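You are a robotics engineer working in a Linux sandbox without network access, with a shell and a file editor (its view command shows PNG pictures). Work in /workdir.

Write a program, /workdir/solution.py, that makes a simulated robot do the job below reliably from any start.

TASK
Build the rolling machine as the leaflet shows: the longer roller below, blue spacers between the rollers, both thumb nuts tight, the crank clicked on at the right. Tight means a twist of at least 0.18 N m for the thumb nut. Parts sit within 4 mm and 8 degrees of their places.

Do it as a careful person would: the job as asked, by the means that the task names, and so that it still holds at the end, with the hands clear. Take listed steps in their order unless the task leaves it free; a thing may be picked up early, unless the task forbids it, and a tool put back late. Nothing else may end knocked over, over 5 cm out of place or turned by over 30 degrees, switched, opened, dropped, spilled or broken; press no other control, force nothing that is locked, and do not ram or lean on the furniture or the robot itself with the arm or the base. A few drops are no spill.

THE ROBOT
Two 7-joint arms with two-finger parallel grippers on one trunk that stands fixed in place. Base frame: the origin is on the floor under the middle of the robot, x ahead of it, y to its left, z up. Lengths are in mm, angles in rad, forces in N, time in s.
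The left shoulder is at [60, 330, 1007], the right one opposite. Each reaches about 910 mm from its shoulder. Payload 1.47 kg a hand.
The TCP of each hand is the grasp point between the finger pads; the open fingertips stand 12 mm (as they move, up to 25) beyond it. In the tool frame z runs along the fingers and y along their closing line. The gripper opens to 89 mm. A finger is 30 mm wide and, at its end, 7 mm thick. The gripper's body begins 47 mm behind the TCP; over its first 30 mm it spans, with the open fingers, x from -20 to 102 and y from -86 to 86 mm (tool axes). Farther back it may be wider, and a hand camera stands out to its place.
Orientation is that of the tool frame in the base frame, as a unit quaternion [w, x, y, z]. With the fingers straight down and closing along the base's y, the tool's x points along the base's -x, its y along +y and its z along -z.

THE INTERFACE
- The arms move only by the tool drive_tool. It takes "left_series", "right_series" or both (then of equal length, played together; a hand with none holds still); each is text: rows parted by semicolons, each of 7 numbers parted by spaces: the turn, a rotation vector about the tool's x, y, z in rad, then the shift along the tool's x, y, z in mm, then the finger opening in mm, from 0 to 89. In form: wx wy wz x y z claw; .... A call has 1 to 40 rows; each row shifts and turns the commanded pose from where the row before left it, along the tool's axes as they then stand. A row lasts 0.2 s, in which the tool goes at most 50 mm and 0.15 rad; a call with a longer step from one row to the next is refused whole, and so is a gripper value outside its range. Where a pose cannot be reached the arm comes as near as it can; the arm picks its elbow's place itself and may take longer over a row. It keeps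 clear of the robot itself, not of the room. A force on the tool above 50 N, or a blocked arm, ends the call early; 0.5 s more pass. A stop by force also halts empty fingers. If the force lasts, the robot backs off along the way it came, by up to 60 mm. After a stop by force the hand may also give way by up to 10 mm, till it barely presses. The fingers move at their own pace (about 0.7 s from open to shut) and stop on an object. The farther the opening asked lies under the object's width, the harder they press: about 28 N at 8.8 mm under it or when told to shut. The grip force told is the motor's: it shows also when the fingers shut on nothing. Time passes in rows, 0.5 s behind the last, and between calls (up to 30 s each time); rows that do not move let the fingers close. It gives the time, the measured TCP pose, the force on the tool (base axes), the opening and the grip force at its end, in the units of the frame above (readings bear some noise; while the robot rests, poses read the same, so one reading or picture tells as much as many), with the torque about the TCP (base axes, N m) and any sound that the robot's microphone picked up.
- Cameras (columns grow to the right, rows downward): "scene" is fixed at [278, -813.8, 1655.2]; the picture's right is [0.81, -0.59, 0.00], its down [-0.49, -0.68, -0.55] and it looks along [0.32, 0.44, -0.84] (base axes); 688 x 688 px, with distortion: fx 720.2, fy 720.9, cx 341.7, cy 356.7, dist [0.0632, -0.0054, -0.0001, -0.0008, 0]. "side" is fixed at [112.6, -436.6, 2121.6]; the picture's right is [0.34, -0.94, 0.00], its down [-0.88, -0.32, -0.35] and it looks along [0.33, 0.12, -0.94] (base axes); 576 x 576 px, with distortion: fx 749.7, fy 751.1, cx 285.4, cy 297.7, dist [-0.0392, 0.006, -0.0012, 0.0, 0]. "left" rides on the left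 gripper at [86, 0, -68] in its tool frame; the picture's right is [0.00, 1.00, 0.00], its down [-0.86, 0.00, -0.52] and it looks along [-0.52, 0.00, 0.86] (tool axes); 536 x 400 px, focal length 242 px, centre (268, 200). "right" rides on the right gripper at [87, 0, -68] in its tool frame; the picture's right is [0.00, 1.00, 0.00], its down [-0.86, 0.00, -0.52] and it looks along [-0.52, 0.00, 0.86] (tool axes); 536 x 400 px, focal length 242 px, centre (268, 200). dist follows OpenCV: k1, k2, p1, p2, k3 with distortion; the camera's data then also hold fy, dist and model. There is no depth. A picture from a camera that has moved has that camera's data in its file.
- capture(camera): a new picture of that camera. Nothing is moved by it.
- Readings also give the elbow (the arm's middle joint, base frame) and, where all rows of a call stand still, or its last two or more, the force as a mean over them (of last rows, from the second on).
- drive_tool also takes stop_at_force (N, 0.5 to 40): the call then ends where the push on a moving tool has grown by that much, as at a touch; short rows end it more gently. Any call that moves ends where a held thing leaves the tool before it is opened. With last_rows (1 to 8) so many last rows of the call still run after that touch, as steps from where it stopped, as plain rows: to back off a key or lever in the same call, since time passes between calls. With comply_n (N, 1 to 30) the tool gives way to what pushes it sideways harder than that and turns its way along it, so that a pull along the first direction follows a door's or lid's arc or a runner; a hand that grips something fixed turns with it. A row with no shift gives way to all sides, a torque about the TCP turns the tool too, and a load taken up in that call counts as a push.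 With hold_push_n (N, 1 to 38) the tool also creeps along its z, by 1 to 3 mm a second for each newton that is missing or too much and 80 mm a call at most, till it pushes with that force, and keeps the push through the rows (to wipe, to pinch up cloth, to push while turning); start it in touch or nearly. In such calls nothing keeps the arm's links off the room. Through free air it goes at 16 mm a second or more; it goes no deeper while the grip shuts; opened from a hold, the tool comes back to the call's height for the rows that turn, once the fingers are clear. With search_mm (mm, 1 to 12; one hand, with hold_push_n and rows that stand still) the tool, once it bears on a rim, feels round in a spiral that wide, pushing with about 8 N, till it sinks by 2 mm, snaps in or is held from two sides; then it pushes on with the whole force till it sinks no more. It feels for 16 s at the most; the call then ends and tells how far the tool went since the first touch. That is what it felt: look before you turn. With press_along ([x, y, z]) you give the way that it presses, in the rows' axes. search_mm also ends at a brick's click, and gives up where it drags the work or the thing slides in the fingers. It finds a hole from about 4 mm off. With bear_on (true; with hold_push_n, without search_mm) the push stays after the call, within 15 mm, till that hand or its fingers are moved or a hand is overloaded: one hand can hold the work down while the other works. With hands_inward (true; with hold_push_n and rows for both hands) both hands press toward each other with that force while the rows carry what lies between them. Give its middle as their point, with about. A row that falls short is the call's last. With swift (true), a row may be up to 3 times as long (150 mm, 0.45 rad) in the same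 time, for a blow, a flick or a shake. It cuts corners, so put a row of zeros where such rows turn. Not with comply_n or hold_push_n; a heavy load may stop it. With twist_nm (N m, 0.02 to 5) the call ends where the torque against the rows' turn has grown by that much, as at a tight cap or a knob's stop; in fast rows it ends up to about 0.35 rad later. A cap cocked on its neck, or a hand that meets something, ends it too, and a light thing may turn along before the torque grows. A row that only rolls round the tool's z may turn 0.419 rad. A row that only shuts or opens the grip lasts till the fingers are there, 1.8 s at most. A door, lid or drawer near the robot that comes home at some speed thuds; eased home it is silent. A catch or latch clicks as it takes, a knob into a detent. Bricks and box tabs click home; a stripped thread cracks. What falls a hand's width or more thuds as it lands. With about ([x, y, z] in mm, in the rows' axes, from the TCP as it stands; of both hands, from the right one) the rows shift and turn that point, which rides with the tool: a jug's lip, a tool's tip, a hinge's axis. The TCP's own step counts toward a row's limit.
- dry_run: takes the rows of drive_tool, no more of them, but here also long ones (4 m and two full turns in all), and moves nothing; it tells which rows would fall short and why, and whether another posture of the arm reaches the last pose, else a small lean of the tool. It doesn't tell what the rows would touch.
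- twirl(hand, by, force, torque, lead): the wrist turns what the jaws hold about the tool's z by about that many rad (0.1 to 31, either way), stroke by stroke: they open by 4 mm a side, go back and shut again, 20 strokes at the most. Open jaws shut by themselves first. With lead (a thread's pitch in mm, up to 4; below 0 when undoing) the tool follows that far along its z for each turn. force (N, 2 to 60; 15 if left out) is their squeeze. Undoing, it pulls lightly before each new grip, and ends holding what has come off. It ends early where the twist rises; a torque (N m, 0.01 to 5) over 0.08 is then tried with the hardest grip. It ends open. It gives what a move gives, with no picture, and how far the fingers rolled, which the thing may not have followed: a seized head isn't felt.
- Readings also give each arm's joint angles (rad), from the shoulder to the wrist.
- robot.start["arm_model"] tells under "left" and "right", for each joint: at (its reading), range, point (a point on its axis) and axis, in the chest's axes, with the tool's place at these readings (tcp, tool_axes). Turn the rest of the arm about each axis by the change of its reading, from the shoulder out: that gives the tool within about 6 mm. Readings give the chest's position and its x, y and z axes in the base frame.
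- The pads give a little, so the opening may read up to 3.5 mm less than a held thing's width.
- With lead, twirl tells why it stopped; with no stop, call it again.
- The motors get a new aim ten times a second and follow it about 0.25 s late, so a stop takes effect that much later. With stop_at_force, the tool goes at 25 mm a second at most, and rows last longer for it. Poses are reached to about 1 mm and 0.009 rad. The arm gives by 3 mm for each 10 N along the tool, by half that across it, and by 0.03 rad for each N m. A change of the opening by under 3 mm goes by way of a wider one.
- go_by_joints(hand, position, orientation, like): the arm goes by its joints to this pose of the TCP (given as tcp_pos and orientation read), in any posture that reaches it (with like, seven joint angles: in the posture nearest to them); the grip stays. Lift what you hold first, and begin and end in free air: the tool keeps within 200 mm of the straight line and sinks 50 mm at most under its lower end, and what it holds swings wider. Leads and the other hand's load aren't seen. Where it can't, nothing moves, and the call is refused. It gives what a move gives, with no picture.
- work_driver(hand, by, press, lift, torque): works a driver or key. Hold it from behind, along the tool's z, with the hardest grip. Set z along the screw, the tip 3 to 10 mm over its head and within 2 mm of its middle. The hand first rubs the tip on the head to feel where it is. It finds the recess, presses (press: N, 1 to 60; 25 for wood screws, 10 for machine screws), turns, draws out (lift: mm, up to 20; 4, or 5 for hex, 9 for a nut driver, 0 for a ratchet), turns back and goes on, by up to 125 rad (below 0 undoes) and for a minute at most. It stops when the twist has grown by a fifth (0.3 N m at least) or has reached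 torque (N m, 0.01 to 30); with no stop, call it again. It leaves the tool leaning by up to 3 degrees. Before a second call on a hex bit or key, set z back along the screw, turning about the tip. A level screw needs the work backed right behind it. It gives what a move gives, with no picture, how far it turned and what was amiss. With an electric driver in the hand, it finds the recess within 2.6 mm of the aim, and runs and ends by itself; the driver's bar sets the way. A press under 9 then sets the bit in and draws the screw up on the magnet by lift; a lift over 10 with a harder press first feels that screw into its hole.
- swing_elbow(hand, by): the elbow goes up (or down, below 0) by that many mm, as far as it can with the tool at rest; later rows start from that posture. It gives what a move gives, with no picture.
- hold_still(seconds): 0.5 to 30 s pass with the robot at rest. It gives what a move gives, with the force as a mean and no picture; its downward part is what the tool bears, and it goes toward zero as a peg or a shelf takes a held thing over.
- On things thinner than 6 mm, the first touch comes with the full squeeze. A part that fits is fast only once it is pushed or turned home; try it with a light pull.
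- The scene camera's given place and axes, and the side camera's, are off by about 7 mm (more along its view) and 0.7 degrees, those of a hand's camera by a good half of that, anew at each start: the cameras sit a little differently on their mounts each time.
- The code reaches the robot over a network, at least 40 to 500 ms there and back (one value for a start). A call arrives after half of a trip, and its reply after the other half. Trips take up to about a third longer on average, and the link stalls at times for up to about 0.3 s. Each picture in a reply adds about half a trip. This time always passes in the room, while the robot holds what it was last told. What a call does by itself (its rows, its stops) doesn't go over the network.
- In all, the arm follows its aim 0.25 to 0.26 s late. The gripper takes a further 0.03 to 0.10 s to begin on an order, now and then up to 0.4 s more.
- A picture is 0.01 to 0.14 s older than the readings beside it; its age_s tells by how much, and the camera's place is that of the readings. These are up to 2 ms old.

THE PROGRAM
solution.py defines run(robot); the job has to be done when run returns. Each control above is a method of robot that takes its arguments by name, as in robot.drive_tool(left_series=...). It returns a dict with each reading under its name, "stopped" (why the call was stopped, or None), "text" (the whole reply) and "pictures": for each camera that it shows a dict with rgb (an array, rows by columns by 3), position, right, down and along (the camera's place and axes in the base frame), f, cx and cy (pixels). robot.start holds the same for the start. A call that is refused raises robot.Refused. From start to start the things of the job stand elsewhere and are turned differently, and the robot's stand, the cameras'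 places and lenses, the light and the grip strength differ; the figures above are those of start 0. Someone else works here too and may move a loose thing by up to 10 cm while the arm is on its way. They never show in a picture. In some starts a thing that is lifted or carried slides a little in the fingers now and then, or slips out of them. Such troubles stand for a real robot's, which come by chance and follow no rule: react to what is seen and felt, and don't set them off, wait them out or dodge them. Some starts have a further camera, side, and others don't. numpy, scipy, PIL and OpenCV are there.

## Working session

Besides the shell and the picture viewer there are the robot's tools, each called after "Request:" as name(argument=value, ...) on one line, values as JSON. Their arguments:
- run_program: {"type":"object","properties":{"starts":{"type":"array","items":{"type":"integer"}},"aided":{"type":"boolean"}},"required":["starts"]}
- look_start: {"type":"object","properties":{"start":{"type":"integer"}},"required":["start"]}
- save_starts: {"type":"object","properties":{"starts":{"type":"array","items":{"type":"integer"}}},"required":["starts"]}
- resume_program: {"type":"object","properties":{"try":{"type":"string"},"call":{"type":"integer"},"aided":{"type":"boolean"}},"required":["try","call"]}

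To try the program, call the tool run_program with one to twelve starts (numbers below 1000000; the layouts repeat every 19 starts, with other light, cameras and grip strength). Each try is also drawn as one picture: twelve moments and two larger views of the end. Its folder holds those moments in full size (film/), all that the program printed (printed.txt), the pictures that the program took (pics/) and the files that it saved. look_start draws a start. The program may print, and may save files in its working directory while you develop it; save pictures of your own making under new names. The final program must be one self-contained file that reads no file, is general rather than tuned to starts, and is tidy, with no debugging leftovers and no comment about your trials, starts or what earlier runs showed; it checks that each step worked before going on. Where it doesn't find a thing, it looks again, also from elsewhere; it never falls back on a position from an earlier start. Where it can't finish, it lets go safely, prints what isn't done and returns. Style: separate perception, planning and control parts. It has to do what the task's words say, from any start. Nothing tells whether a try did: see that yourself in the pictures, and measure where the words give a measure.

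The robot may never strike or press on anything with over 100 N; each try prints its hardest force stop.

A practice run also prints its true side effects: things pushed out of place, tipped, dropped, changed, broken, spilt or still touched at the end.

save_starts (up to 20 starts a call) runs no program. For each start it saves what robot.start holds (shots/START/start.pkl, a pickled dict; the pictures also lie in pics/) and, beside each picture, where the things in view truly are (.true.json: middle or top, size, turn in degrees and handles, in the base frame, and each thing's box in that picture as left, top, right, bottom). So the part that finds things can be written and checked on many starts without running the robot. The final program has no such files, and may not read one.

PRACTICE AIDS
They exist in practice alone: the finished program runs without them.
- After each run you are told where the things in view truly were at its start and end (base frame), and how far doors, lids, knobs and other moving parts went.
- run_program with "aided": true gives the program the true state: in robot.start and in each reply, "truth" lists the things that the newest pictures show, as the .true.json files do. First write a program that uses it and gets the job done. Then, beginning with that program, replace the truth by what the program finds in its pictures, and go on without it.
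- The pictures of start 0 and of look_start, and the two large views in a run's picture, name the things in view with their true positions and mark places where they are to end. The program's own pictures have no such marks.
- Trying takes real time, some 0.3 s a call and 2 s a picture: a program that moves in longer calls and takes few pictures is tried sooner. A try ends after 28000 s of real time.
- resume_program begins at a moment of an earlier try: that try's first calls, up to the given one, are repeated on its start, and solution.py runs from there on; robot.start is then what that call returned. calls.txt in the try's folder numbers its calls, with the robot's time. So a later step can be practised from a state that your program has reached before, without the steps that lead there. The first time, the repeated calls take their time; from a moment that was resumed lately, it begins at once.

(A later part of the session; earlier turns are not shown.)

```bash
cd /workdir; sed -n '/^class Handler/,/^    # ---- fitting/p' solution.py
```

```text
class Handler:
    """Takes the right hand about the scene: to look at things, to take them and to lay them down."""

    def __init__(self, robot):
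        self.robot = robot
        self.hand = Hand(robot, "right")
        self.kinematics = Kinematics(robot.start, "right")
        self.lens = Lens()
        self.scene = None
        self.plan = None        # the plan last followed
        self.held = None        # the part in the hand, posed in tool axes
        self.handled = set()    # the kinds on which the fingers have shut lately
        self.way_out = []       # tool poses that lead away from the things, the next one last

    # ---- getting about
    def pass_over(self, goal, via=()):
        """Goes above all things to over the goal; returns the pose that it was to get to."""
        hand = self.hand
        body = hand_points(round(hand.width if self.held else hand.opening))
        if self.held:
            body = np.r_[body, self.held.points]
        sides = self.kinematics.side(hand.pose, hand.angles[6]), self.kinematics.side(goal)
        path = route(self.scene, hand.pose, goal, sides, body, via, low=self.held and self.held.kind not in LONG_PARTS)
        if difference(hand.pose, path[0])[0] > 3:
            hand.go(path[0])
        if not hand.move(*path[1:]):
            raise Mishap("the arm was stopped on its way")
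        return path[-1]

    def unwind(self, goal):
        """Brings the arm, high over the table, into its usual posture; the hand turns as for the goal if it can."""
        hand, high = self.hand, self.scene.frame[:3, 3] + (-100, -100, 330)
        hand.go(shifted(hand.pose, max(self.scene.table + 200 - hand.pose[2, 3], 40) * Z))
        hand.move(pose(high, hand.pose[:3, :3]))
        for axes in (goal[:3, :3], hand_axes(self.kinematics.side(goal)), hand_axes(-90, 25), hand_axes(0)):
            angles = self.kinematics.solve(pose(high, axes), 0.03)
            if angles is not None and angles[5] > 0.3 and hand.swing(pose(high, axes), angles):
                return
        hand.move(*self.kinematics.righting(hand.angles))

    def travel(self, goal, via=(), any_posture=False):
        """Goes to the goal; an arm that falls short or has wound itself up is unwound on the way."""
        hand = self.hand
        over = self.pass_over(goal, via)
        distance, angle = difference(hand.pose, over)
        angles = self.kinematics.solve(over, 0.03)
        cramped = self.held is None and self.kinematics.cramped(hand.angles)
        if angles is not None:
            wound = cramped or np.abs(angles - hand.angles)[3:].max() > 1.6
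            if distance > 8 or angle > 4 or (wound and not any_posture):
                self.unwind(goal)
                over = self.pass_over(goal)
                if difference(hand.pose, over)[0] > 20:
                    raise Mishap("the arm doesn't get there")
        if difference(over, goal)[0] > 3:
            hand.go(goal)

    # ---- looking
    def look(self):
        return View(self.hand.picture(), self.hand.pose, self.hand.width, self.lens)

    def look_from(self, viewpoints, origin):
        views = []
        for offset, side, tilt in viewpoints:
            self.hand.opening = OPEN
            self.travel(camera_pose(origin + offset, side, tilt))
            views.append(self.look())
        return views

    def look_at_post(self, end):
        """A view of the post's outside, between the open fingers."""
        self.hand.opening = OPEN
        self.travel(self.scene.frame @ pose((0, end * 135, 160), hand_axes(end * 90)))
        return self.look()

    def look_for_frame(self):
        """Views from high over the table, as many as it takes to find the frame in them."""
        first, *others = (camera_pose(place, 0, 30) for place in OVER_THE_WORKSPACE)
        if not self.hand.swing(first, self.kinematics.solve(first)):
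            self.hand.move(first)
        picture = self.hand.picture()
        self.lens.table_hue = learn_table_hue(picture["rgb"])
        views = [View(picture, self.hand.pose, self.hand.width, self.lens)]
        for viewpoint in others:
            self.hand.move(viewpoint)
            views.append(self.look())
            fit = find_frame(views)
            if fit.support > 0.15:
                self.scene = Scene(fit.pose)
                return views
        raise Impasse("the frame isn't found")

    def measure_frame(self):
        """Finds the frame's exact pose and the hand camera's offset together; returns the views taken for that."""
        for aside in ((0, 0, 0), (-20, 15, 10)):
            views = self.look_from(ROUND_THE_FRAME, self.scene.frame[:3, 3] + aside)
            for reach in (15, 3):
                fit = fit_outline(views, FRAME, "red", self.scene.frame, (20, 20, 10, 0, 0, 5), reach, calibrate=True)
                self.scene.frame = fit.pose
            if fit.support > 0.4:
                return views
        raise Impasse("the frame can't be measured")

    def set_up(self):
        """Parks the left hand, and finds the frame, the leaflet and all parts."""
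        left = Hand(self.robot, "left")
        left.move(pose((330, 300, 1120), left.pose[:3, :3]))
        views = self.look_for_frame()
        close = self.measure_frame()
        views += self.look_from(OVER_THE_TABLE, self.scene.frame[:3, 3])
        self.scene.leaflet = [find_leaflet(views + close, self.scene.frame)]
        self.scene.update(views + close[:2], SHAPES)

    def survey(self, kind, wanted, attempt):
        """Looks again for the wanted parts, and from more places while one of the kind is missing."""
        aside = attempt % 4 * np.array([-8, (-1) ** attempt * 15, 5])
        views = []
        for viewpoints, shift in ((OVER_THE_TABLE, 0), (ROUND_THE_FRAME, 0), (OVER_THE_TABLE, (50, -45, 0))):
            views += self.look_from(viewpoints, self.scene.frame[:3, 3] + aside + shift)
            self.scene.update(views, set(wanted), kind)
            if len(self.scene.loose_of(kind)) >= wanted.count(kind):
                break
        if not self.scene.loose_of(kind):
            raise Impasse(f"no {kind} is found")

    def inspect(self, part):
        """Looks from three sides how a part really lies that has been laid on a bare spot."""
        views = self.look_from(ROUND_A_PART, part.foot)
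        seen = recognise(views, part.kind, part.foot, self.scene.covers(part.foot[2], part.kind), lies(part.kind), part)
        if seen and seen.support > 0.3:
            part.pose, part.support = seen.pose, seen.support

    # ---- taking and laying down
    def approach(self, part, grip):
        """Comes to the part with two looks at it; False if they don't show it as it was planned for."""
        hand, views, planned = self.hand, [], part.pose
        back = grip.back(planned @ grip.tool)
        hand.opening = grip.opening
        self.travel(shifted(planned @ grip.tool, LOOK_HEIGHTS[0] * back))
        self.way_out = [hand.aim]
        for height in LOOK_HEIGHTS:
            if views:
                hand.go(shifted(part.pose @ grip.tool, height * back))
            views.append(self.look())
            seen = self.scene.look_closely(views, part)
            if seen is None:
                self.scene.loose.remove(part)
                return False
            part.pose, part.support = seen.pose, seen.support
            distance, angle = difference(planned, seen.pose)
            if distance > 12 or angle > 20:
                return False
        return True

    def pick(self, part, grip):
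        """Takes and lifts the part; False if it isn't found as it was planned for."""
        hand = self.hand
        try:
            if not self.approach(part, grip):
                self.back_out()
                return False
            tool = part.pose @ grip.tool
            back = grip.back(tool)
            hand.settle(shifted(tool, 24 * back), 2)
            hand.go(shifted(tool, back), force=5)
            hand.settle(tool, 2)
            self.handled.add(part.kind)
            if not hand.grip(grip.width, grip.slack):
                raise Mishap("the fingers missed it")
            self.scene.loose.remove(part)
            self.held = Part(part.kind, inverse(hand.pose) @ part.pose)
            hand.go(shifted(hand.aim, (LOOK_HEIGHTS[0] if grip.slanted else 25) * back), force=12)
        except Mishap:
            self.scene.failed.append(part.pose @ grip.tool)
            raise
        self.way_out = []
        return True

    def let_go(self):
        if self.hand.opening == 0:
            self.hand.open(max(self.plan.grip.release, self.hand.width + 6))
        self.held = None

    def back_out(self):
        while self.way_out:
            goal = self.way_out.pop()
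            self.hand.go(goal, force=15)
            if difference(self.hand.pose, goal)[0] > 2:
                self.hand.go(goal, force=15)

    def lay_down(self, place, rest):
        """Sets the held part down at the place by feel; it is then expected to lie as `rest`."""
        hold, over = self.held.pose, shifted(place, 25 * Z)
        self.travel(over @ inverse(hold), any_posture=True)
        self.way_out = [shifted(self.hand.aim, 15 * Z)]
        if self.held.kind in LONG_PARTS:
            hold = fit_held(self.look(), self.held)[0]
        self.hand.settle(over @ inverse(hold), 2)
        went = self.hand.feel(-33 * Z, 4)
        if went < 20:       # the arm's own jolt may have passed for a touch
            went += self.hand.feel((went - 33) * Z, 6)
        self.let_go()
        self.scene.loose.insert(0, rest)
        self.back_out()

    def put_back(self):
        """Lays the held part where the plan has room for it, or else on a bare spot, turned as it is held."""
        plan, kind = self.plan, self.held.kind
        try:
            self.lay_down(*((plan.target, plan.rest) if plan.rest else (plan.part.pose, plan.part)))
        except Mishap:
            if self.held is None or self.hand.held_width is None:
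                raise
            place = pose(barest_spot(self.scene)) @ resting(kind, (self.hand.pose @ self.held.pose)[:3, :3])
            self.lay_down(place, Part(kind, place))

    def get_clear(self):
        """Gets the hand away from the things, and lays down what it still holds; a hand that is caught lets go."""
        if self.held is None or self.hand.held_width is None:
            self.let_go()
        try:
            self.back_out()
        except Mishap:
            self.let_go()
            self.way_out = self.way_out or [self.hand.pose @ pose(-30 * Z)]
            raise
        if self.held:
            self.put_back()

    def withdraw(self):
        if self.scene:
            self.get_clear()
            self.travel(pose(self.scene.frame[:3, 3] + (-120, -200, 260), hand_axes(0)))


# =============================================================================
# The job
# =============================================================================
STEPS = (("drive roller", 0), ("spacer", LEFT), ("spacer", RIGHT), ("plain roller", 0),
         ("pressure block", LEFT), ("pressure block", RIGHT), ("bridge plate", 0),
         ("thumb nut", LEFT), ("thumb nut", RIGHT), ("feed plate", 0), ("crank", 0))
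NUT_PITCH = 1.5
NUT_TORQUES = (0.27, 0.27, 0.27, 0.27, 0.24, 0.22)      # N m, call by call; a weak grip may slip before the first
FIRM_TORQUE = 0.34                                      # N m, for a last short stroke, as a jolt may end one early
ATTEMPTS = 8


def name_of(kind, end):
    return {LEFT: "left ", RIGHT: "right ", 0: ""}[end] + kind


class Builder(Handler):
    """Does the leaflet's steps in their order."""

    def __init__(self, robot):
        super().__init__(robot)
        self.home = None        # the tool's pose with this step's part in its seat
        self.askew = None       # how a plate was last seen to lie off its seat
        self.attempt = 0        # how often this step has gone wrong
        self.done = []

    # ---- fitting
```

Request:
run_program(starts=[200,201,202,203,204,205,206,207,208,209])

```text
start 200: the program ran to its end; ended at 933 s after 333 calls; force stops 0; side effects: none; picture: runs/038_start200/film.png
truly, at the start (base frame, mm): drive roller middle [363.0, -144.0, 762.0], turned -172.0 degrees; plain roller middle [431.0, -124.0, 762.0], turned -172.0 degrees; bridge plate middle [509.0, -113.0, 764.0], turned -82.0 degrees; feed plate middle [603.0, -100.0, 768.0], turned -82.0 degrees; gap spacer middle [383.0, -487.0, 747.0], turned -63.0 degrees; pressure block middle [351.0, -300.0, 749.0], turned -158.0 degrees; gap spacer middle [465.0, -652.0, 747.0], turned -112.0 degrees; pressure block middle [422.0, -287.0, 749.0], turned -71.0 degrees; crank middle [734.0, -583.0, 761.0], turned -16.0 degrees; thumb nut middle [469.0, -597.0, 747.0], turned -87.0 degrees; thumb nut middle [479.0, -529.0, 747.0], turned -94.0 degrees; roof spot middle [360.0, 105.0, 746.0], turned -90.0 degrees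; chimney middle [505.0, 98.0, 771.0], turned -90.0 degrees; roof spot middle [420.0, 105.0, 746.0], turned -90.0 degrees
truly, at the end (base frame, mm): drive roller middle [559.0, -358.0, 810.0], turned 180.0 degrees; plain roller middle [560.0, -349.0, 840.0], turned 180.0 degrees; bridge plate middle [560.0, -350.0, 871.0], turned 90.0 degrees; feed plate middle [507.0, -351.0, 826.0], turned -90.0 degrees; gap spacer middle [560.0, -433.0, 825.0], turned -90.0 degrees; pressure block middle [560.0, -267.0, 856.0], turned -90.0 degrees; gap spacer middle [560.0, -267.0, 825.0], turned -90.0 degrees; pressure block middle [560.0, -433.0, 856.0], turned 90.0 degrees; crank middle [559.0, -467.0, 789.0], turned 180.0 degrees; thumb nut middle [541.0, -433.0, 882.0], turned -89.0 degrees; thumb nut middle [579.0, -267.0, 882.0], turned -101.0 degrees; roof spot middle [360.0, 225.0, 746.0], turned -90.0 degrees; roof spot middle [420.0, 225.0, 746.0], turned -90.0 degrees; door panel middle [515.0, 229.0, 776.0], turned -90.0 degrees; roof spot middle [360.0, 165.0, 746.0], turned -90.0 degrees; roof spot middle [420.0, 165.0, 746.0], turned -90.0 degrees
The machine is built.

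start 201: the program ran to its end; ended at 874 s after 364 calls; force stops 0; side effects: none; picture: runs/038_start201/film.png
truly, at the start (base frame, mm): drive roller middle [371.0, -117.0, 762.0], turned -171.0 degrees; plain roller middle [439.0, -97.0, 762.0], turned -171.0 degrees; bridge plate middle [517.0, -85.0, 764.0], turned -81.0 degrees; feed plate middle [611.0, -70.0, 768.0], turned -81.0 degrees; gap spacer middle [402.0, -411.0, 747.0], turned -54.0 degrees; pressure block middle [573.0, -463.0, 749.0], turned -115.0 degrees; gap spacer middle [307.0, -444.0, 747.0], turned -114.0 degrees; pressure block middle [291.0, -239.0, 749.0], turned -175.0 degrees; crank middle [512.0, -523.0, 761.0], turned -83.0 degrees; thumb nut middle [383.0, -515.0, 747.0], turned -41.0 degrees; thumb nut middle [510.0, -630.0, 747.0], turned 153.0 degrees; parts rack middle [500.0, -87.0, 750.0], turned -81.0 degrees; chimney middle [455.0, 148.0, 771.0], turned -90.0 degrees; roof spot middle [370.0, 155.0, 746.0], turned -90.0 degrees; window panel middle [465.0, 179.0, 767.0], turned -90.0 degrees; roof spot middle [310.0, 155.0, 746.0], turned -90.0 degrees
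truly, at the end (base frame, mm): drive roller middle [510.0, -308.0, 810.0], turned 180.0 degrees; plain roller middle [509.0, -301.0, 840.0], turned 0.0 degrees; bridge plate middle [511.0, -300.0, 871.0], turned -90.0 degrees; feed plate middle [458.0, -300.0, 826.0], turned -90.0 degrees; gap spacer middle [510.0, -383.0, 825.0], turned 89.0 degrees; pressure block middle [510.0, -383.0, 856.0], turned -91.0 degrees; gap spacer middle [510.0, -217.0, 825.0], turned -90.0 degrees; pressure block middle [510.0, -217.0, 856.0], turned 90.0 degrees; crank middle [509.0, -417.0, 789.0], turned 179.0 degrees; thumb nut middle [491.0, -383.0, 882.0], turned -45.0 degrees; thumb nut middle [529.0, -217.0, 882.0], turned 156.0 degrees; door panel middle [465.0, 279.0, 776.0], turned -90.0 degrees; roof spot middle [310.0, 275.0, 746.0], turned -90.0 degrees; roof spot middle [370.0, 275.0, 746.0], turned -90.0 degrees; roof spot middle [310.0, 215.0, 746.0], turned -90.0 degrees; roof spot middle [370.0, 215.0, 746.0], turned -90.0 degrees
The machine is built.

start 202: the program ran to its end; ended at 1003 s after 396 calls; force stops 0; side effects: none; picture: runs/038_start202/film.png
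truly, at the start (base frame, mm): drive roller middle [460.0, -108.0, 762.0], turned 180.0 degrees; plain roller middle [531.0, -99.0, 762.0], turned 180.0 degrees; bridge plate middle [610.0, -100.0, 764.0], turned -90.0 degrees; feed plate middle [705.0, -100.0, 768.0], turned -90.0 degrees; gap spacer middle [408.0, -463.0, 747.0], turned -95.0 degrees; pressure block middle [390.0, -319.0, 749.0], turned -146.0 degrees; gap spacer middle [429.0, -510.0, 747.0], turned -99.0 degrees; pressure block middle [726.0, -252.0, 749.0], turned -67.0 degrees; crank middle [688.0, -555.0, 761.0], turned -72.0 degrees; thumb nut middle [387.0, -635.0, 747.0], turned -18.0 degrees; thumb nut middle [508.0, -632.0, 747.0], turned -98.0 degrees; chimney middle [505.0, 148.0, 771.0], turned -90.0 degrees; window panel middle [515.0, 179.0, 767.0], turned -90.0 degrees; picket fence middle [585.0, 166.0, 772.0], turned -90.0 degrees; parts rack middle [592.0, -100.0, 750.0], turned -90.0 degrees; roof spot middle [420.0, 155.0, 746.0], turned -90.0 degrees
truly, at the end (base frame, mm): drive roller middle [560.0, -308.0, 810.0], turned -180.0 degrees; plain roller middle [559.0, -300.0, 840.0], turned 0.0 degrees; bridge plate middle [561.0, -301.0, 871.0], turned -90.0 degrees; feed plate middle [507.0, -301.0, 826.0], turned -90.0 degrees; gap spacer middle [560.0, -383.0, 825.0], turned -90.0 degrees; pressure block middle [560.0, -217.0, 856.0], turned -90.0 degrees; gap spacer middle [560.0, -217.0, 825.0], turned -90.0 degrees; pressure block middle [560.0, -383.0, 856.0], turned -90.0 degrees; crank middle [560.0, -417.0, 789.0], turned 180.0 degrees; thumb nut middle [579.0, -217.0, 882.0], turned -23.0 degrees; thumb nut middle [541.0, -383.0, 882.0], turned -100.0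 degrees; roof spot middle [360.0, 275.0, 746.0], turned -90.0 degrees; roof spot middle [360.0, 215.0, 746.0], turned -90.0 degrees; roof spot middle [420.0, 275.0, 746.0], turned -90.0 degrees; door panel middle [515.0, 279.0, 776.0], turned -90.0 degrees; roof spot middle [420.0, 215.0, 746.0], turned -90.0 degrees
The left pressure block: the fingers missed it.
The machine is built.

start 203: the program ran to its end; ended at 1160 s after 427 calls; force stops 0; side effects: none; picture: runs/038_start203/film.png
truly, at the start (base frame, mm): drive roller middle [427.0, 28.0, 762.0], turned 159.0 degrees; plain roller middle [496.0, 12.0, 762.0], turned 159.0 degrees; bridge plate middle [570.0, -16.0, 764.0], turned -111.0 degrees; feed plate middle [658.0, -50.0, 768.0], turned -111.0 degrees; gap spacer middle [453.0, -390.0, 747.0], turned -68.0 degrees; pressure block middle [725.0, -462.0, 749.0], turned 92.0 degrees; gap spacer middle [405.0, -379.0, 747.0], turned -134.0 degrees; pressure block middle [439.0, -275.0, 749.0], turned -177.0 degrees; crank middle [643.0, -477.0, 761.0], turned -58.0 degrees; thumb nut middle [354.0, -579.0, 747.0], turned -116.0 degrees; thumb nut middle [438.0, -513.0, 747.0], turned 82.0 degrees; parts rack middle [553.0, -10.0, 750.0], turned -111.0 degrees; chimney middle [505.0, 198.0, 771.0], turned -90.0 degrees; roof spot middle [420.0, 205.0, 746.0], turned -90.0 degrees; roof spot middle [360.0, 205.0, 746.0], turned -90.0 degrees
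truly, at the end (base frame, mm): drive roller middle [561.0, -258.0, 810.0], turned -180.0 degrees; plain roller middle [559.0, -249.0, 840.0], turned 0.0 degrees; bridge plate middle [559.0, -251.0, 871.0], turned -90.0 degrees; feed plate middle [508.0, -249.0, 826.0], turned -90.0 degrees; gap spacer middle [560.0, -333.0, 825.0], turned 90.0 degrees; pressure block middle [560.0, -333.0, 856.0], turned 90.0 degrees; gap spacer middle [560.0, -167.0, 825.0], turned -90.0 degrees; pressure block middle [560.0, -167.0, 856.0], turned 90.0 degrees; crank middle [560.0, -367.0, 789.0], turned 179.0 degrees; thumb nut middle [579.0, -167.0, 882.0], turned -91.0 degrees; thumb nut middle [541.0, -333.0, 882.0], turned 73.0 degrees; roof spot middle [360.0, 325.0, 746.0], turned -90.0 degrees; roof spot middle [360.0, 265.0, 746.0], turned -90.0 degrees; roof spot middle [420.0, 325.0, 746.0], turned -90.0 degrees; roof spot middle [420.0, 265.0, 746.0], turned -90.0 degrees; roof spot middle [360.0, 205.0, 746.0], turned -90.0 degrees
The left spacer: it slipped out of the fingers.
The machine is built.

start 204: the program ran to its end; ended at 1098 s after 474 calls; force stops 0; side effects: none; picture: runs/038_start204/film.png
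truly, at the start (base frame, mm): drive roller middle [486.0, -83.0, 762.0], turned 172.0 degrees; plain roller middle [556.0, -83.0, 762.0], turned 172.0 degrees; bridge plate middle [635.0, -93.0, 764.0], turned -97.0 degrees; feed plate middle [729.0, -105.0, 768.0], turned -97.0 degrees; gap spacer middle [520.0, -440.0, 747.0], turned -9.0 degrees; pressure block middle [699.0, -354.0, 749.0], turned -162.0 degrees; gap spacer middle [459.0, -574.0, 747.0], turned -126.0 degrees; pressure block middle [516.0, -370.0, 749.0], turned 178.0 degrees; crank middle [690.0, -454.0, 761.0], turned -83.0 degrees; thumb nut middle [474.0, -497.0, 747.0], turned -111.0 degrees; thumb nut middle [552.0, -533.0, 747.0], turned 30.0 degrees; roof spot middle [410.0, 155.0, 746.0], turned -90.0 degrees; chimney middle [555.0, 148.0, 771.0], turned -90.0 degrees; roof spot middle [470.0, 155.0, 746.0], turned -90.0 degrees
truly, at the end (base frame, mm): drive roller middle [610.0, -308.0, 810.0], turned 180.0 degrees; plain roller middle [610.0, -300.0, 840.0], turned 0.0 degrees; bridge plate middle [610.0, -300.0, 871.0], turned -90.0 degrees; feed plate middle [557.0, -300.0, 826.0], turned -90.0 degrees; gap spacer middle [610.0, -383.0, 825.0], turned 90.0 degrees; pressure block middle [610.0, -217.0, 856.0], turned -90.0 degrees; gap spacer middle [610.0, -217.0, 825.0], turned -90.0 degrees; pressure block middle [610.0, -383.0, 856.0], turned -90.0 degrees; crank middle [610.0, -417.0, 789.0], turned 3.0 degrees; thumb nut middle [629.0, -217.0, 882.0], turned -114.0 degrees; thumb nut middle [591.0, -383.0, 882.0], turned 27.0 degrees; roof spot middle [410.0, 275.0, 746.0], turned -90.0 degrees; roof spot middle [410.0, 215.0, 746.0], turned -90.0 degrees; roof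 spot middle [470.0, 275.0, 746.0], turned -90.0 degrees; roof spot middle [470.0, 215.0, 746.0], turned -90.0 degrees; roof spot middle [410.0, 155.0, 746.0], turned -90.0 degrees
The right pressure block: it slipped out of the fingers.
The crank: the hand met something.
The crank: the hand met something.
The crank: the hand met something.
The machine is built.

start 205: the program ran to its end; ended at 1127 s after 528 calls; force stops 0; side effects: none; picture: runs/038_start205/film.png
truly, at the start (base frame, mm): drive roller middle [426.0, -85.0, 762.0], turned -161.0 degrees; plain roller middle [489.0, -54.0, 762.0], turned -161.0 degrees; bridge plate middle [564.0, -28.0, 764.0], turned -71.0 degrees; feed plate middle [654.0, 2.0, 768.0], turned -71.0 degrees; gap spacer middle [392.0, -417.0, 747.0], turned -93.0 degrees; pressure block middle [515.0, -367.0, 749.0], turned -52.0 degrees; gap spacer middle [459.0, -567.0, 747.0], turned -128.0 degrees; pressure block middle [544.0, -502.0, 749.0], turned -140.0 degrees; crank middle [619.0, -507.0, 761.0], turned -87.0 degrees; thumb nut middle [491.0, -446.0, 747.0], turned -76.0 degrees; thumb nut middle [605.0, -584.0, 747.0], turned -167.0 degrees; parts rack middle [547.0, -34.0, 750.0], turned -71.0 degrees; chimney middle [555.0, 198.0, 771.0], turned -90.0 degrees; roof spot middle [470.0, 205.0, 746.0], turned -90.0 degrees; roof spot middle [410.0, 205.0, 746.0], turned -90.0 degrees; window panel middle [565.0, 229.0, 767.0], turned -90.0 degrees
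truly, at the end (base frame, mm): drive roller middle [610.0, -258.0, 810.0], turned -180.0 degrees; plain roller middle [609.0, -251.0, 840.0], turned 0.0 degrees; bridge plate middle [611.0, -250.0, 871.0], turned -90.0 degrees; feed plate middle [558.0, -251.0, 826.0], turned -90.0 degrees; gap spacer middle [610.0, -167.0, 825.0], turned -90.0 degrees; pressure block middle [610.0, -167.0, 856.0], turned 90.0 degrees; gap spacer middle [610.0, -333.0, 825.0], turned -90.0 degrees; pressure block middle [610.0, -333.0, 856.0], turned -90.0 degrees; crank middle [610.0, -367.0, 789.0], turned 180.0 degrees; thumb nut middle [629.0, -167.0, 882.0], turned -52.0 degrees; thumb nut middle [591.0, -333.0, 882.0], turned -141.0 degrees; roof spot middle [410.0, 325.0, 746.0], turned -90.0 degrees; roof spot middle [410.0, 265.0, 746.0], turned -90.0 degrees; roof spot middle [410.0, 205.0, 746.0], turned -90.0 degrees; roof spot middle [470.0, 325.0, 746.0], turned -90.0 degrees; roof spot middle [470.0, 265.0, 746.0], turned -90.0 degrees
The right spacer: none is known that can be taken.
The right pressure block: it slipped out of the fingers.
The left thumb nut: it has slid in the fingers.
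The right thumb nut: it has slid in the fingers.
The right thumb nut: it has slid in the fingers.
The machine is built.

start 206: the program ran to its end; ended at 992 s after 398 calls; force stops 0; side effects: roller crank on the floor; picture: runs/038_start206/film.png
truly, at the start (base frame, mm): drive roller middle [372.0, -47.0, 762.0], turned 173.0 degrees; plain roller middle [443.0, -46.0, 762.0], turned 173.0 degrees; bridge plate middle [522.0, -56.0, 764.0], turned -97.0 degrees; feed plate middle [616.0, -67.0, 768.0], turned -97.0 degrees; gap spacer middle [377.0, -381.0, 747.0], turned -26.0 degrees; pressure block middle [341.0, -321.0, 749.0], turned 171.0 degrees; gap spacer middle [449.0, -415.0, 747.0], turned -71.0 degrees; pressure block middle [425.0, -485.0, 749.0], turned -7.0 degrees; crank middle [553.0, -428.0, 761.0], turned -88.0 degrees; thumb nut middle [335.0, -557.0, 747.0], turned -86.0 degrees; thumb nut middle [382.0, -443.0, 747.0], turned -67.0 degrees; parts rack middle [504.0, -54.0, 750.0], turned -97.0 degrees; chimney middle [455.0, 198.0, 771.0], turned -90.0 degrees; roof spot middle [370.0, 205.0, 746.0], turned -90.0 degrees; window panel middle [465.0, 229.0, 767.0], turned -90.0 degrees; picket fence middle [535.0, 216.0, 772.0], turned -90.0 degrees
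truly, at the end (base frame, mm): drive roller middle [511.0, -260.0, 810.0], turned 180.0 degrees; plain roller middle [509.0, -250.0, 840.0], turned 0.0 degrees; bridge plate middle [510.0, -250.0, 871.0], turned -90.0 degrees; feed plate middle [457.0, -250.0, 826.0], turned -90.0 degrees; gap spacer middle [510.0, -167.0, 825.0], turned -90.0 degrees; pressure block middle [510.0, -167.0, 857.0], turned 90.0 degrees; gap spacer middle [510.0, -333.0, 825.0], turned -90.0 degrees; pressure block middle [510.0, -333.0, 857.0], turned 90.0 degrees; crank middle [884.0, -837.0, 10.0], turned -90.0 degrees; thumb nut middle [529.0, -167.0, 882.0], turned -61.0 degrees; thumb nut middle [491.0, -333.0, 882.0], turned -74.0 degrees; door panel middle [465.0, 329.0, 776.0], turned -90.0 degrees; roof spot middle [310.0, 325.0, 746.0], turned -90.0 degrees; roof spot middle [310.0, 265.0, 746.0], turned -90.0 degrees; roof spot middle [370.0, 325.0, 746.0], turned -90.0 degrees; roof spot middle [370.0, 265.0, 746.0], turned -90.0 degrees
The crank: it slipped out of the fingers.
The crank: none is known that can be taken.
Stopped: no crank is found.
Not done: crank.

start 207: the program ran to its end; ended at 888 s after 385 calls; force stops 0; side effects: none; picture: runs/038_start207/film.png
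truly, at the start (base frame, mm): drive roller middle [411.0, -63.0, 762.0], turned 170.0 degrees; plain roller middle [482.0, -65.0, 762.0], turned 170.0 degrees; bridge plate middle [560.0, -78.0, 764.0], turned -100.0 degrees; feed plate middle [653.0, -94.0, 768.0], turned -100.0 degrees; gap spacer middle [476.0, -397.0, 747.0], turned -5.0 degrees; pressure block middle [407.0, -356.0, 749.0], turned -142.0 degrees; gap spacer middle [541.0, -502.0, 747.0], turned -53.0 degrees; pressure block middle [711.0, -240.0, 749.0], turned -141.0 degrees; crank middle [739.0, -508.0, 761.0], turned -90.0 degrees; thumb nut middle [538.0, -551.0, 747.0], turned -20.0 degrees; thumb nut middle [427.0, -581.0, 747.0], turned -119.0 degrees; parts rack middle [542.0, -75.0, 750.0], turned -100.0 degrees; chimney middle [555.0, 148.0, 771.0], turned -90.0 degrees; roof spot middle [470.0, 155.0, 746.0], turned -90.0 degrees; roof spot middle [410.0, 155.0, 746.0], turned -90.0 degrees; window panel middle [565.0, 179.0, 767.0], turned -90.0 degrees
truly, at the end (base frame, mm): drive roller middle [610.0, -308.0, 810.0], turned 180.0 degrees; plain roller middle [610.0, -300.0, 840.0], turned 0.0 degrees; bridge plate middle [610.0, -301.0, 871.0], turned -90.0 degrees; feed plate middle [558.0, -299.0, 826.0], turned -90.0 degrees; gap spacer middle [610.0, -217.0, 825.0], turned 90.0 degrees; pressure block middle [610.0, -217.0, 856.0], turned -90.0 degrees; gap spacer middle [610.0, -383.0, 825.0], turned -90.0 degrees; pressure block middle [610.0, -383.0, 856.0], turned -90.0 degrees; crank middle [609.0, -417.0, 789.0], turned 179.0 degrees; thumb nut middle [591.0, -383.0, 882.0], turned -23.0 degrees; thumb nut middle [629.0, -217.0, 882.0], turned -124.0 degrees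; roof spot middle [410.0, 275.0, 746.0], turned -90.0 degrees; roof spot middle [410.0, 215.0, 746.0], turned -90.0 degrees; roof spot middle [470.0, 275.0, 746.0], turned -90.0 degrees; roof spot middle [470.0, 215.0, 746.0], turned -90.0 degrees; roof spot middle [410.0, 155.0, 746.0], turned -90.0 degrees
The left pressure block: it slipped out of the fingers.
The machine is built.

start 208: the program ran to its end; ended at 1343 s after 516 calls; force stops 0; side effects: none; picture: runs/038_start208/film.png
truly, at the start (base frame, mm): drive roller middle [430.0, -16.0, 762.0], turned 164.0 degrees; plain roller middle [500.0, -26.0, 762.0], turned 164.0 degrees; bridge plate middle [576.0, -47.0, 764.0], turned -106.0 degrees; feed plate middle [668.0, -72.0, 768.0], turned -106.0 degrees; gap spacer middle [358.0, -319.0, 747.0], turned -125.0 degrees; pressure block middle [699.0, -563.0, 749.0], turned -5.0 degrees; gap spacer middle [438.0, -376.0, 747.0], turned -41.0 degrees; pressure block middle [607.0, -504.0, 749.0], turned 71.0 degrees; crank middle [639.0, -432.0, 761.0], turned -162.0 degrees; thumb nut middle [410.0, -464.0, 747.0], turned -83.0 degrees; thumb nut middle [502.0, -527.0, 747.0], turned -54.0 degrees; parts rack middle [559.0, -42.0, 750.0], turned -106.0 degrees; chimney middle [505.0, 198.0, 771.0], turned -90.0 degrees; roof spot middle [360.0, 205.0, 746.0], turned -90.0 degrees; roof spot middle [420.0, 205.0, 746.0], turned -90.0 degrees; window panel middle [515.0, 229.0, 767.0], turned -90.0 degrees
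truly, at the end (base frame, mm): drive roller middle [560.0, -258.0, 810.0], turned -180.0 degrees; plain roller middle [560.0, -249.0, 840.0], turned 0.0 degrees; bridge plate middle [561.0, -250.0, 871.0], turned -90.0 degrees; feed plate middle [507.0, -250.0, 826.0], turned -90.0 degrees; gap spacer middle [560.0, -167.0, 825.0], turned -90.0 degrees; pressure block middle [560.0, -167.0, 856.0], turned 90.0 degrees; gap spacer middle [560.0, -333.0, 825.0], turned 90.0 degrees; pressure block middle [560.0, -333.0, 856.0], turned 90.0 degrees; crank middle [560.0, -367.0, 789.0], turned 180.0 degrees; thumb nut middle [579.0, -167.0, 882.0], turned -128.0 degrees; thumb nut middle [541.0, -333.0, 882.0], turned -46.0 degrees; roof spot middle [360.0, 325.0, 746.0], turned -90.0 degrees; roof spot middle [360.0, 265.0, 746.0], turned -90.0 degrees; roof spot middle [420.0, 325.0, 746.0], turned -90.0 degrees; roof spot middle [420.0, 265.0, 746.0], turned -90.0 degrees; roof spot middle [360.0, 205.0, 746.0], turned -90.0 degrees
The left thumb nut: it slipped out of the fingers.
The crank: it slipped out of the fingers.
The crank: it slipped out of the fingers.
The machine is built.

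start 209: the program ran to its end; ended at 955 s after 363 calls; force stops 0; side effects: none; picture: runs/038_start209/film.png
truly, at the start (base frame, mm): drive roller middle [466.0, -67.0, 762.0], turned 168.0 degrees; plain roller middle [537.0, -72.0, 762.0], turned 168.0 degrees; bridge plate middle [614.0, -89.0, 764.0], turned -102.0 degrees; feed plate middle [707.0, -109.0, 768.0], turned -102.0 degrees; gap spacer middle [472.0, -472.0, 747.0], turned -122.0 degrees; pressure block middle [677.0, -565.0, 749.0], turned 69.0 degrees; gap spacer middle [533.0, -530.0, 747.0], turned -67.0 degrees; pressure block middle [588.0, -504.0, 749.0], turned 180.0 degrees; crank middle [770.0, -568.0, 761.0], turned 136.0 degrees; thumb nut middle [428.0, -659.0, 747.0], turned -89.0 degrees; thumb nut middle [554.0, -575.0, 747.0], turned -61.0 degrees; roof spot middle [410.0, 155.0, 746.0], turned -90.0 degrees; parts rack middle [597.0, -85.0, 750.0], turned -102.0 degrees; chimney middle [555.0, 148.0, 771.0], turned -90.0 degrees; roof spot middle [470.0, 155.0, 746.0], turned -90.0 degrees
truly, at the end (base frame, mm): drive roller middle [610.0, -308.0, 810.0], turned -180.0 degrees; plain roller middle [610.0, -300.0, 840.0], turned 0.0 degrees; bridge plate middle [610.0, -300.0, 871.0], turned -90.0 degrees; feed plate middle [557.0, -300.0, 826.0], turned -90.0 degrees; gap spacer middle [610.0, -383.0, 825.0], turned -90.0 degrees; pressure block middle [610.0, -217.0, 857.0], turned 90.0 degrees; gap spacer middle [610.0, -217.0, 825.0], turned -90.0 degrees; pressure block middle [610.0, -383.0, 857.0], turned -90.0 degrees; crank middle [609.0, -417.0, 789.0], turned -180.0 degrees; thumb nut middle [591.0, -383.0, 882.0], turned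 -66.0 degrees; roof spot middle [410.0, 275.0, 746.0], turned -90.0 degrees; roof spot middle [410.0, 215.0, 746.0], turned -90.0 degrees; roof spot middle [470.0, 275.0, 746.0], turned -90.0 degrees; roof spot middle [470.0, 215.0, 746.0], turned -90.0 degrees; roof spot middle [410.0, 155.0, 746.0], turned -90.0 degrees; door panel middle [565.0, 279.0, 776.0], turned -90.0 degrees
The crank: none is known that can be taken.
The machine is built.
```

View /workdir/runs/038_start206/film.png

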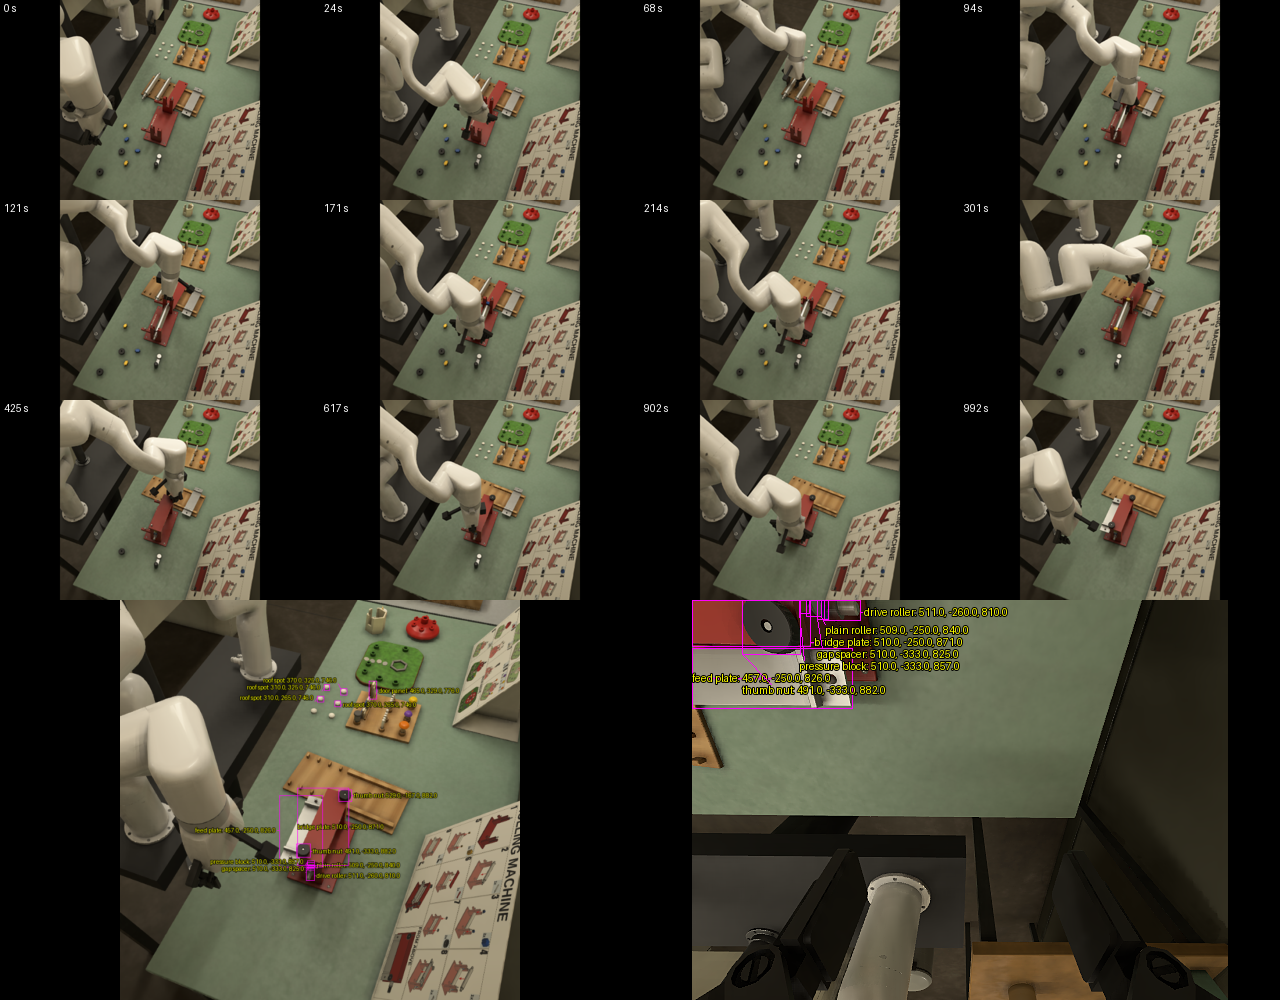

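View /workdir/runs/038_start209/film.png

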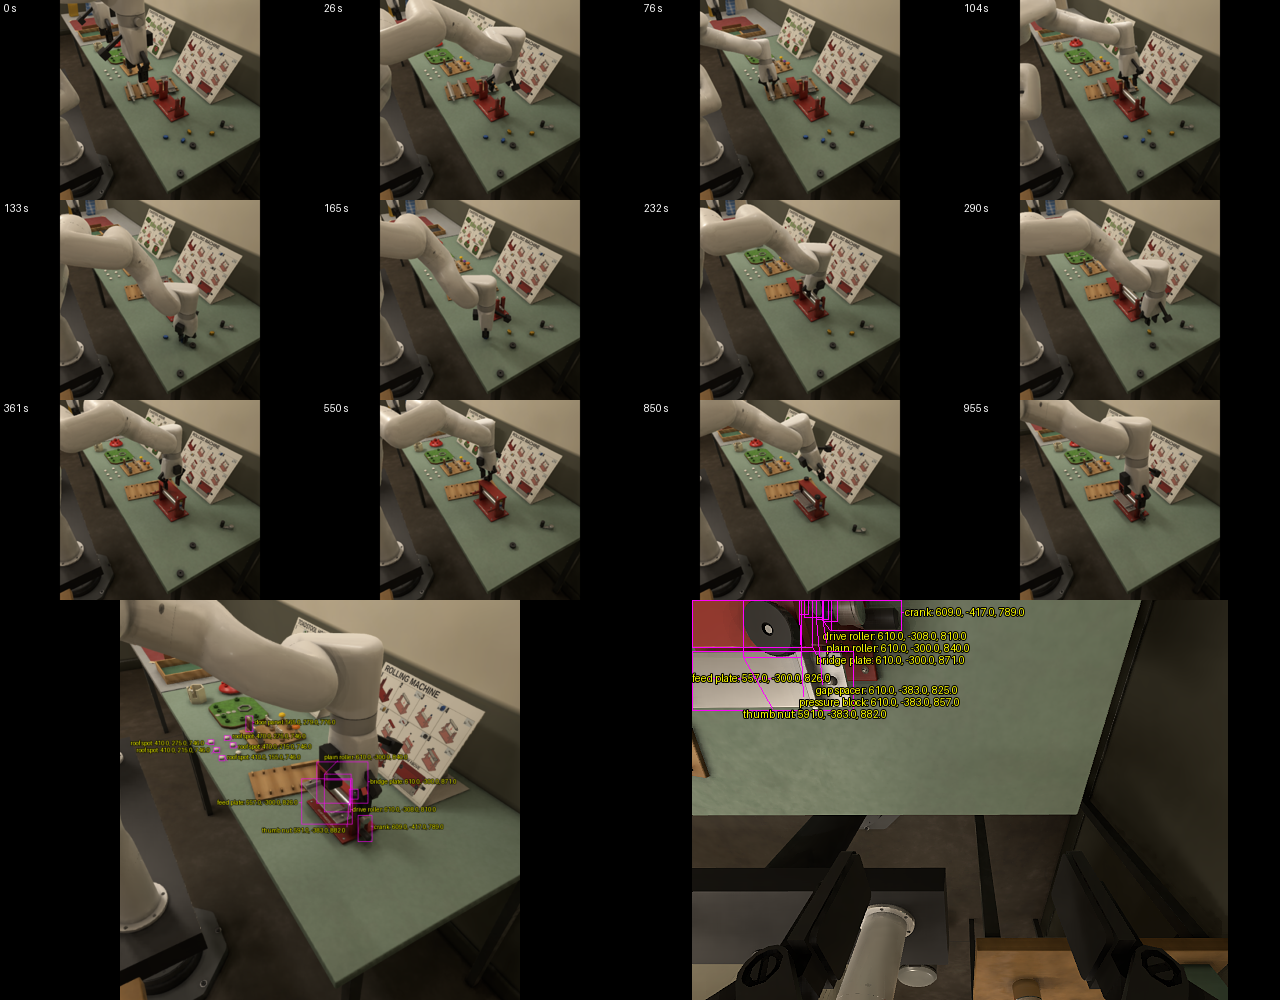

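```bash
cd /workdir; cp solution.py old/solution_final_038.py; awk '$1>=318' runs/038_start206/calls.txt | awk '{printf "%s:%s:%s ", $1,$2,substr($4,1,3)}'; echo; ls runs/038_start206/pics | tail -32 | tr '\n' ' '; echo; awk '$1>=340' runs/038_start204/calls.txt | awk '{printf "%s:%s:%s ", $1,$2,substr($4,1,3)}'; echo; sed -n '/^def route/,/^def /p' solution.py
```

```text
318:815.7:dri 319:816.6:dri 320:818.3:dri 321:819.1:dri 322:820.0:dri 323:821.3:dri 324:823.0:dri 325:825.2:dri 326:828.1:dri 327:829.3:dri 328:833.8:dri 329:834.0:cap 330:836.0:dri 331:836.2:cap 332:839.7:dri 333:839.9:cap 334:841.9:dri 335:842.1:cap 336:844.3:dri 337:844.5:cap 338:846.7:dri 339:846.9:cap 340:848.5:dri 341:848.6:cap 342:851.6:dri 343:851.8:cap 344:867.1:dri 345:867.3:cap 346:871.4:dri 347:871.6:cap 348:873.4:dri 349:873.6:cap 350:876.8:dri 351:877.0:cap 352:879.0:dri 353:879.1:cap 354:881.7:dri 355:881.9:cap 356:901.6:dri 357:901.8:cap 358:903.6:dri 359:903.8:cap 360:907.4:dri 361:907.5:cap 362:909.3:dri 363:909.5:cap 364:911.9:dri 365:912.0:cap 366:914.2:dri 367:914.4:cap 368:916.1:dri 369:916.3:cap 370:918.4:dri 371:918.6:cap 372:933.7:dri 373:933.9:cap 374:937.3:dri 375:937.5:cap 376:939.0:dri 377:939.2:cap 378:942.7:dri 379:942.9:cap 380:945.0:dri 381:945.2:cap 382:947.8:dri 383:948.0:cap 384:963.6:dri 385:963.8:cap 386:967.0:dri 387:967.2:cap 388:969.0:dri 389:969.1:cap 390:971.3:dri 391:971.6:cap 392:973.7:dri 393:973.9:cap 394:975.5:dri 395:975.7:cap 396:977.8:dri 397:978.0:cap 398:991.8:dri 
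415_right.json 415_right.png 417_right.json 417_right.png 419_right.json 419_right.png 421_right.json 421_right.png 423_right.json 423_right.png 425_right.json 425_right.png 427_right.json 427_right.png 429_right.json 429_right.png 431_right.json 431_right.png 434_right.json 434_right.png 436_right.json 436_right.png 438_right.json 438_right.png 440_right.json 440_right.png 442_right.json 442_right.png 444_right.json 444_right.png 446_right.json 446_right.png 
340:840.2:cap 341:847.8:dri 342:847.9:cap 343:850.3:dri 344:850.4:cap 345:851.4:dri 346:852.2:dri 347:853.8:dri 348:854.6:dri 349:855.4:dri 350:856.6:dri 351:858.2:dri 352:860.7:dri 353:862.9:dri 354:865.0:dri 355:865.9:dri 356:866.7:dri 357:870.5:dri 358:871.6:dri 359:873.8:dri 360:875.2:dri 361:882.4:dri 362:882.5:cap 363:884.8:dri 364:884.9:cap 365:885.9:dri 366:886.7:dri 367:888.5:dri 368:889.4:dri 369:890.2:dri 370:891.4:dri 371:893.0:dri 372:895.4:dri 373:900.4:dri 374:902.4:dri 375:903.6:dri 376:905.2:dri 377:910.1:dri 378:912.0:dri 379:913.2:dri 380:914.6:dri 381:916.8:dri 382:918.6:dri 383:919.8:dri 384:922.0:dri 385:923.4:dri 386:925.4:dri 387:926.6:dri 388:928.2:dri 389:930.4:dri 390:932.6:dri 391:933.8:dri 392:935.7:dri 393:937.1:dri 394:939.6:dri 395:940.5:dri 396:941.3:dri 397:942.2:dri 398:943.6:dri 399:944.9:dri 400:946.0:dri 401:948.2:dri 402:949.2:dri 403:952.8:dri 404:953.0:cap 405:955.1:dri 406:955.2:cap 407:958.4:dri 408:958.5:cap 409:960.2:dri 410:960.4:cap 411:962.6:dri 412:962.8:cap 413:965.0:dri 414:965.1:cap 415:966.7:dri 416:966.8:cap 417:969.2:dri 418:969.3:cap 419:1003.0:dri 420:1003.1:cap 421:1005.4:dri 422:1005.5:cap 423:1006.5:dri 424:1007.4:dri 425:1008.9:dri 426:1009.8:dri 427:1010.6:dri 428:1011.6:dri 429:1013.2:dri 430:1015.4:dri 431:1019.4:dri 432:1021.5:dri 433:1022.4:dri 434:1023.2:dri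 435:1027.1:dri 436:1028.1:dri 437:1030.3:dri 438:1033.0:dri 439:1033.1:cap 440:1035.3:dri 441:1036.5:dri 442:1036.6:cap 443:1037.9:dri 444:1040.1:dri 445:1040.2:cap 446:1043.5:dri 447:1047.8:dri 448:1047.9:cap 449:1050.2:dri 450:1050.4:cap 451:1051.3:dri 452:1052.9:dri 453:1053.7:dri 454:1054.9:dri 455:1056.5:dri 456:1058.8:dri 457:1066.7:dri 458:1070.2:dri 459:1070.4:cap 460:1071.5:dri 461:1072.3:dri 462:1076.6:dri 463:1080.2:dri 464:1081.2:dri 465:1083.1:dri 466:1084.1:dri 467:1085.2:dri 468:1086.2:dri 469:1087.7:dri 470:1089.5:dri 471:1091.4:dri 472:1093.6:dri 473:1093.7:cap 474:1097.8:dri 
def route(scene, start, goal, sides, body, via=(), low=False):
    """Poses from over the start to over the goal, on which the points of `body` pass well above all things.

    `sides` are the camera's headings at both ends; `via` are places on the table to pass over.
    A `low` route climbs only where it has to.
    """
    obstacles = scene.obstacles()
    relief = np.full(WORKSPACE.cells, scene.table + 45, np.float32)
    np.maximum.at(relief, WORKSPACE.cell(obstacles), obstacles[:, 2])
    relief = cv2.dilate(relief, cv2.getStructuringElement(cv2.MORPH_ELLIPSE, (21, 21))) + 18

    leans = [turn(Z, -side) @ tool[:3, :3] for side, tool in zip(sides, (start, goal))]
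    # Turning a strongly tilted hand may flip the wrist, so it is turned with the fingers down.
    turning = [hand_axes(0) if abs(sides[1] - sides[0]) > 25 and lean[2, 2] > -0.8 else lean for lean in leans]
    path = [*leg([start[:3, 3]] * 2, [sides[0]] * 2, [leans[0], turning[0]])[:-2],
            *leg([start[:3, 3], *via, goal[:3, 3]], sides, turning),
            *leg([goal[:3, 3]] * 2, [sides[1]] * 2, [turning[1], leans[1]])[2:]]

    bodies = (apply(tool, body) for tool in path)
    heights = np.array([(relief[WORKSPACE.cell(points)] - points[:, 2]).max() for points in bodies])
    heights[[0, -1]] = np.maximum(heights[[0, -1]], (start[2, 3], goal[2, 3]))
    steps = np.arange(len(path))
    if low:
        heights = (heights - 22 * np.abs(steps[:, None] - steps)).max(axis=1)
    else:
        for first, last in itertools.combinations(steps, 2):
            heights = np.maximum(heights, np.interp(steps, (first, last), heights[[first, last]], left=0, right=0))
    return [shifted(tool, height * Z) for tool, height in zip(path, heights)]


GRIP_DEPTHS = {"spacer": 8, "pressure block": 11, "thumb nut": 11}


def way_in(kind):
```

```bash
cd /workdir; cat > dev/p_where.py <<'EOF'
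import numpy as np
def run(robot):
    s = robot.start
    print(s["stopped"], s["right_tcp_pos"], s["right_orientation"], s["right_gripper_width"], s["right_gripper_force"], s["right_contact_force"], s.get("heard"), s["right_joint angles"])
    def where(r):
        return [(t["centre"], t["yaw"], t["tilt"]) for t in r.get("truth", []) if t["name"] == "crank"]
    print("at once", where(s))
    for i in range(4):
        for cam in ("right", "scene"):
            r = robot.capture(camera=cam)
            print(i, cam, r.get("time"), where(r))
    r = robot.hold_still(seconds=3)
    print(r.get("heard"), where(robot.capture(camera="scene")))
    raise SystemExit("probe only")
EOF
cp dev/p_where.py solution.py; ls runs/038_start206/pics | grep png | tail -42 | head -12 | tr '\n' ' '; ls runs/038_start209/film; ls runs/038_start209/pics | grep png | tail -18 | tr '\n' ' '; cat dev/mont.py
```

```text
323_right.png 336_right.png 338_right.png 340_right.png 342_right.png 361_right.png 363_right.png 375_right.png 377_right.png 379_right.png 381_right.png 383_right.png 00_0s.png
01_26s.png
02_76s.png
03_104s.png
04_133s.png
05_165s.png
06_232s.png
07_290s.png
08_361s.png
09_550s.png
10_850s.png
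11_955s.png
323_right.png 336_right.png 338_right.png 340_right.png 342_right.png 345_right.png 347_right.png 349_right.png 351_right.png 353_right.png 355_right.png 358_right.png 360_right.png 362_right.png 380_right.png 382_right.png 393_right.png 410_right.png import sys,cv2,numpy as np
# usage: mont.py out cols scale files...
out,cols,sc=sys.argv[1],int(sys.argv[2]),float(sys.argv[3])
ims=[]
for f in sys.argv[4:]:
    im=cv2.imread(f); im=cv2.resize(im,None,fx=sc,fy=sc,interpolation=cv2.INTER_CUBIC if sc>1 else cv2.INTER_AREA)
    cv2.putText(im,f.split('/')[-1],(5,15),0,0.5,(0,255,255),1); ims.append(im)
h=max(i.shape[0] for i in ims); w=max(i.shape[1] for i in ims)
rows=(len(ims)+cols-1)//cols
M=np.zeros((rows*h,cols*w,3),np.uint8)
for k,im in enumerate(ims): M[k//cols*h:k//cols*h+im.shape[0],k%cols*w:k%cols*w+im.shape[1]]=im
cv2.imwrite(out,M)
```

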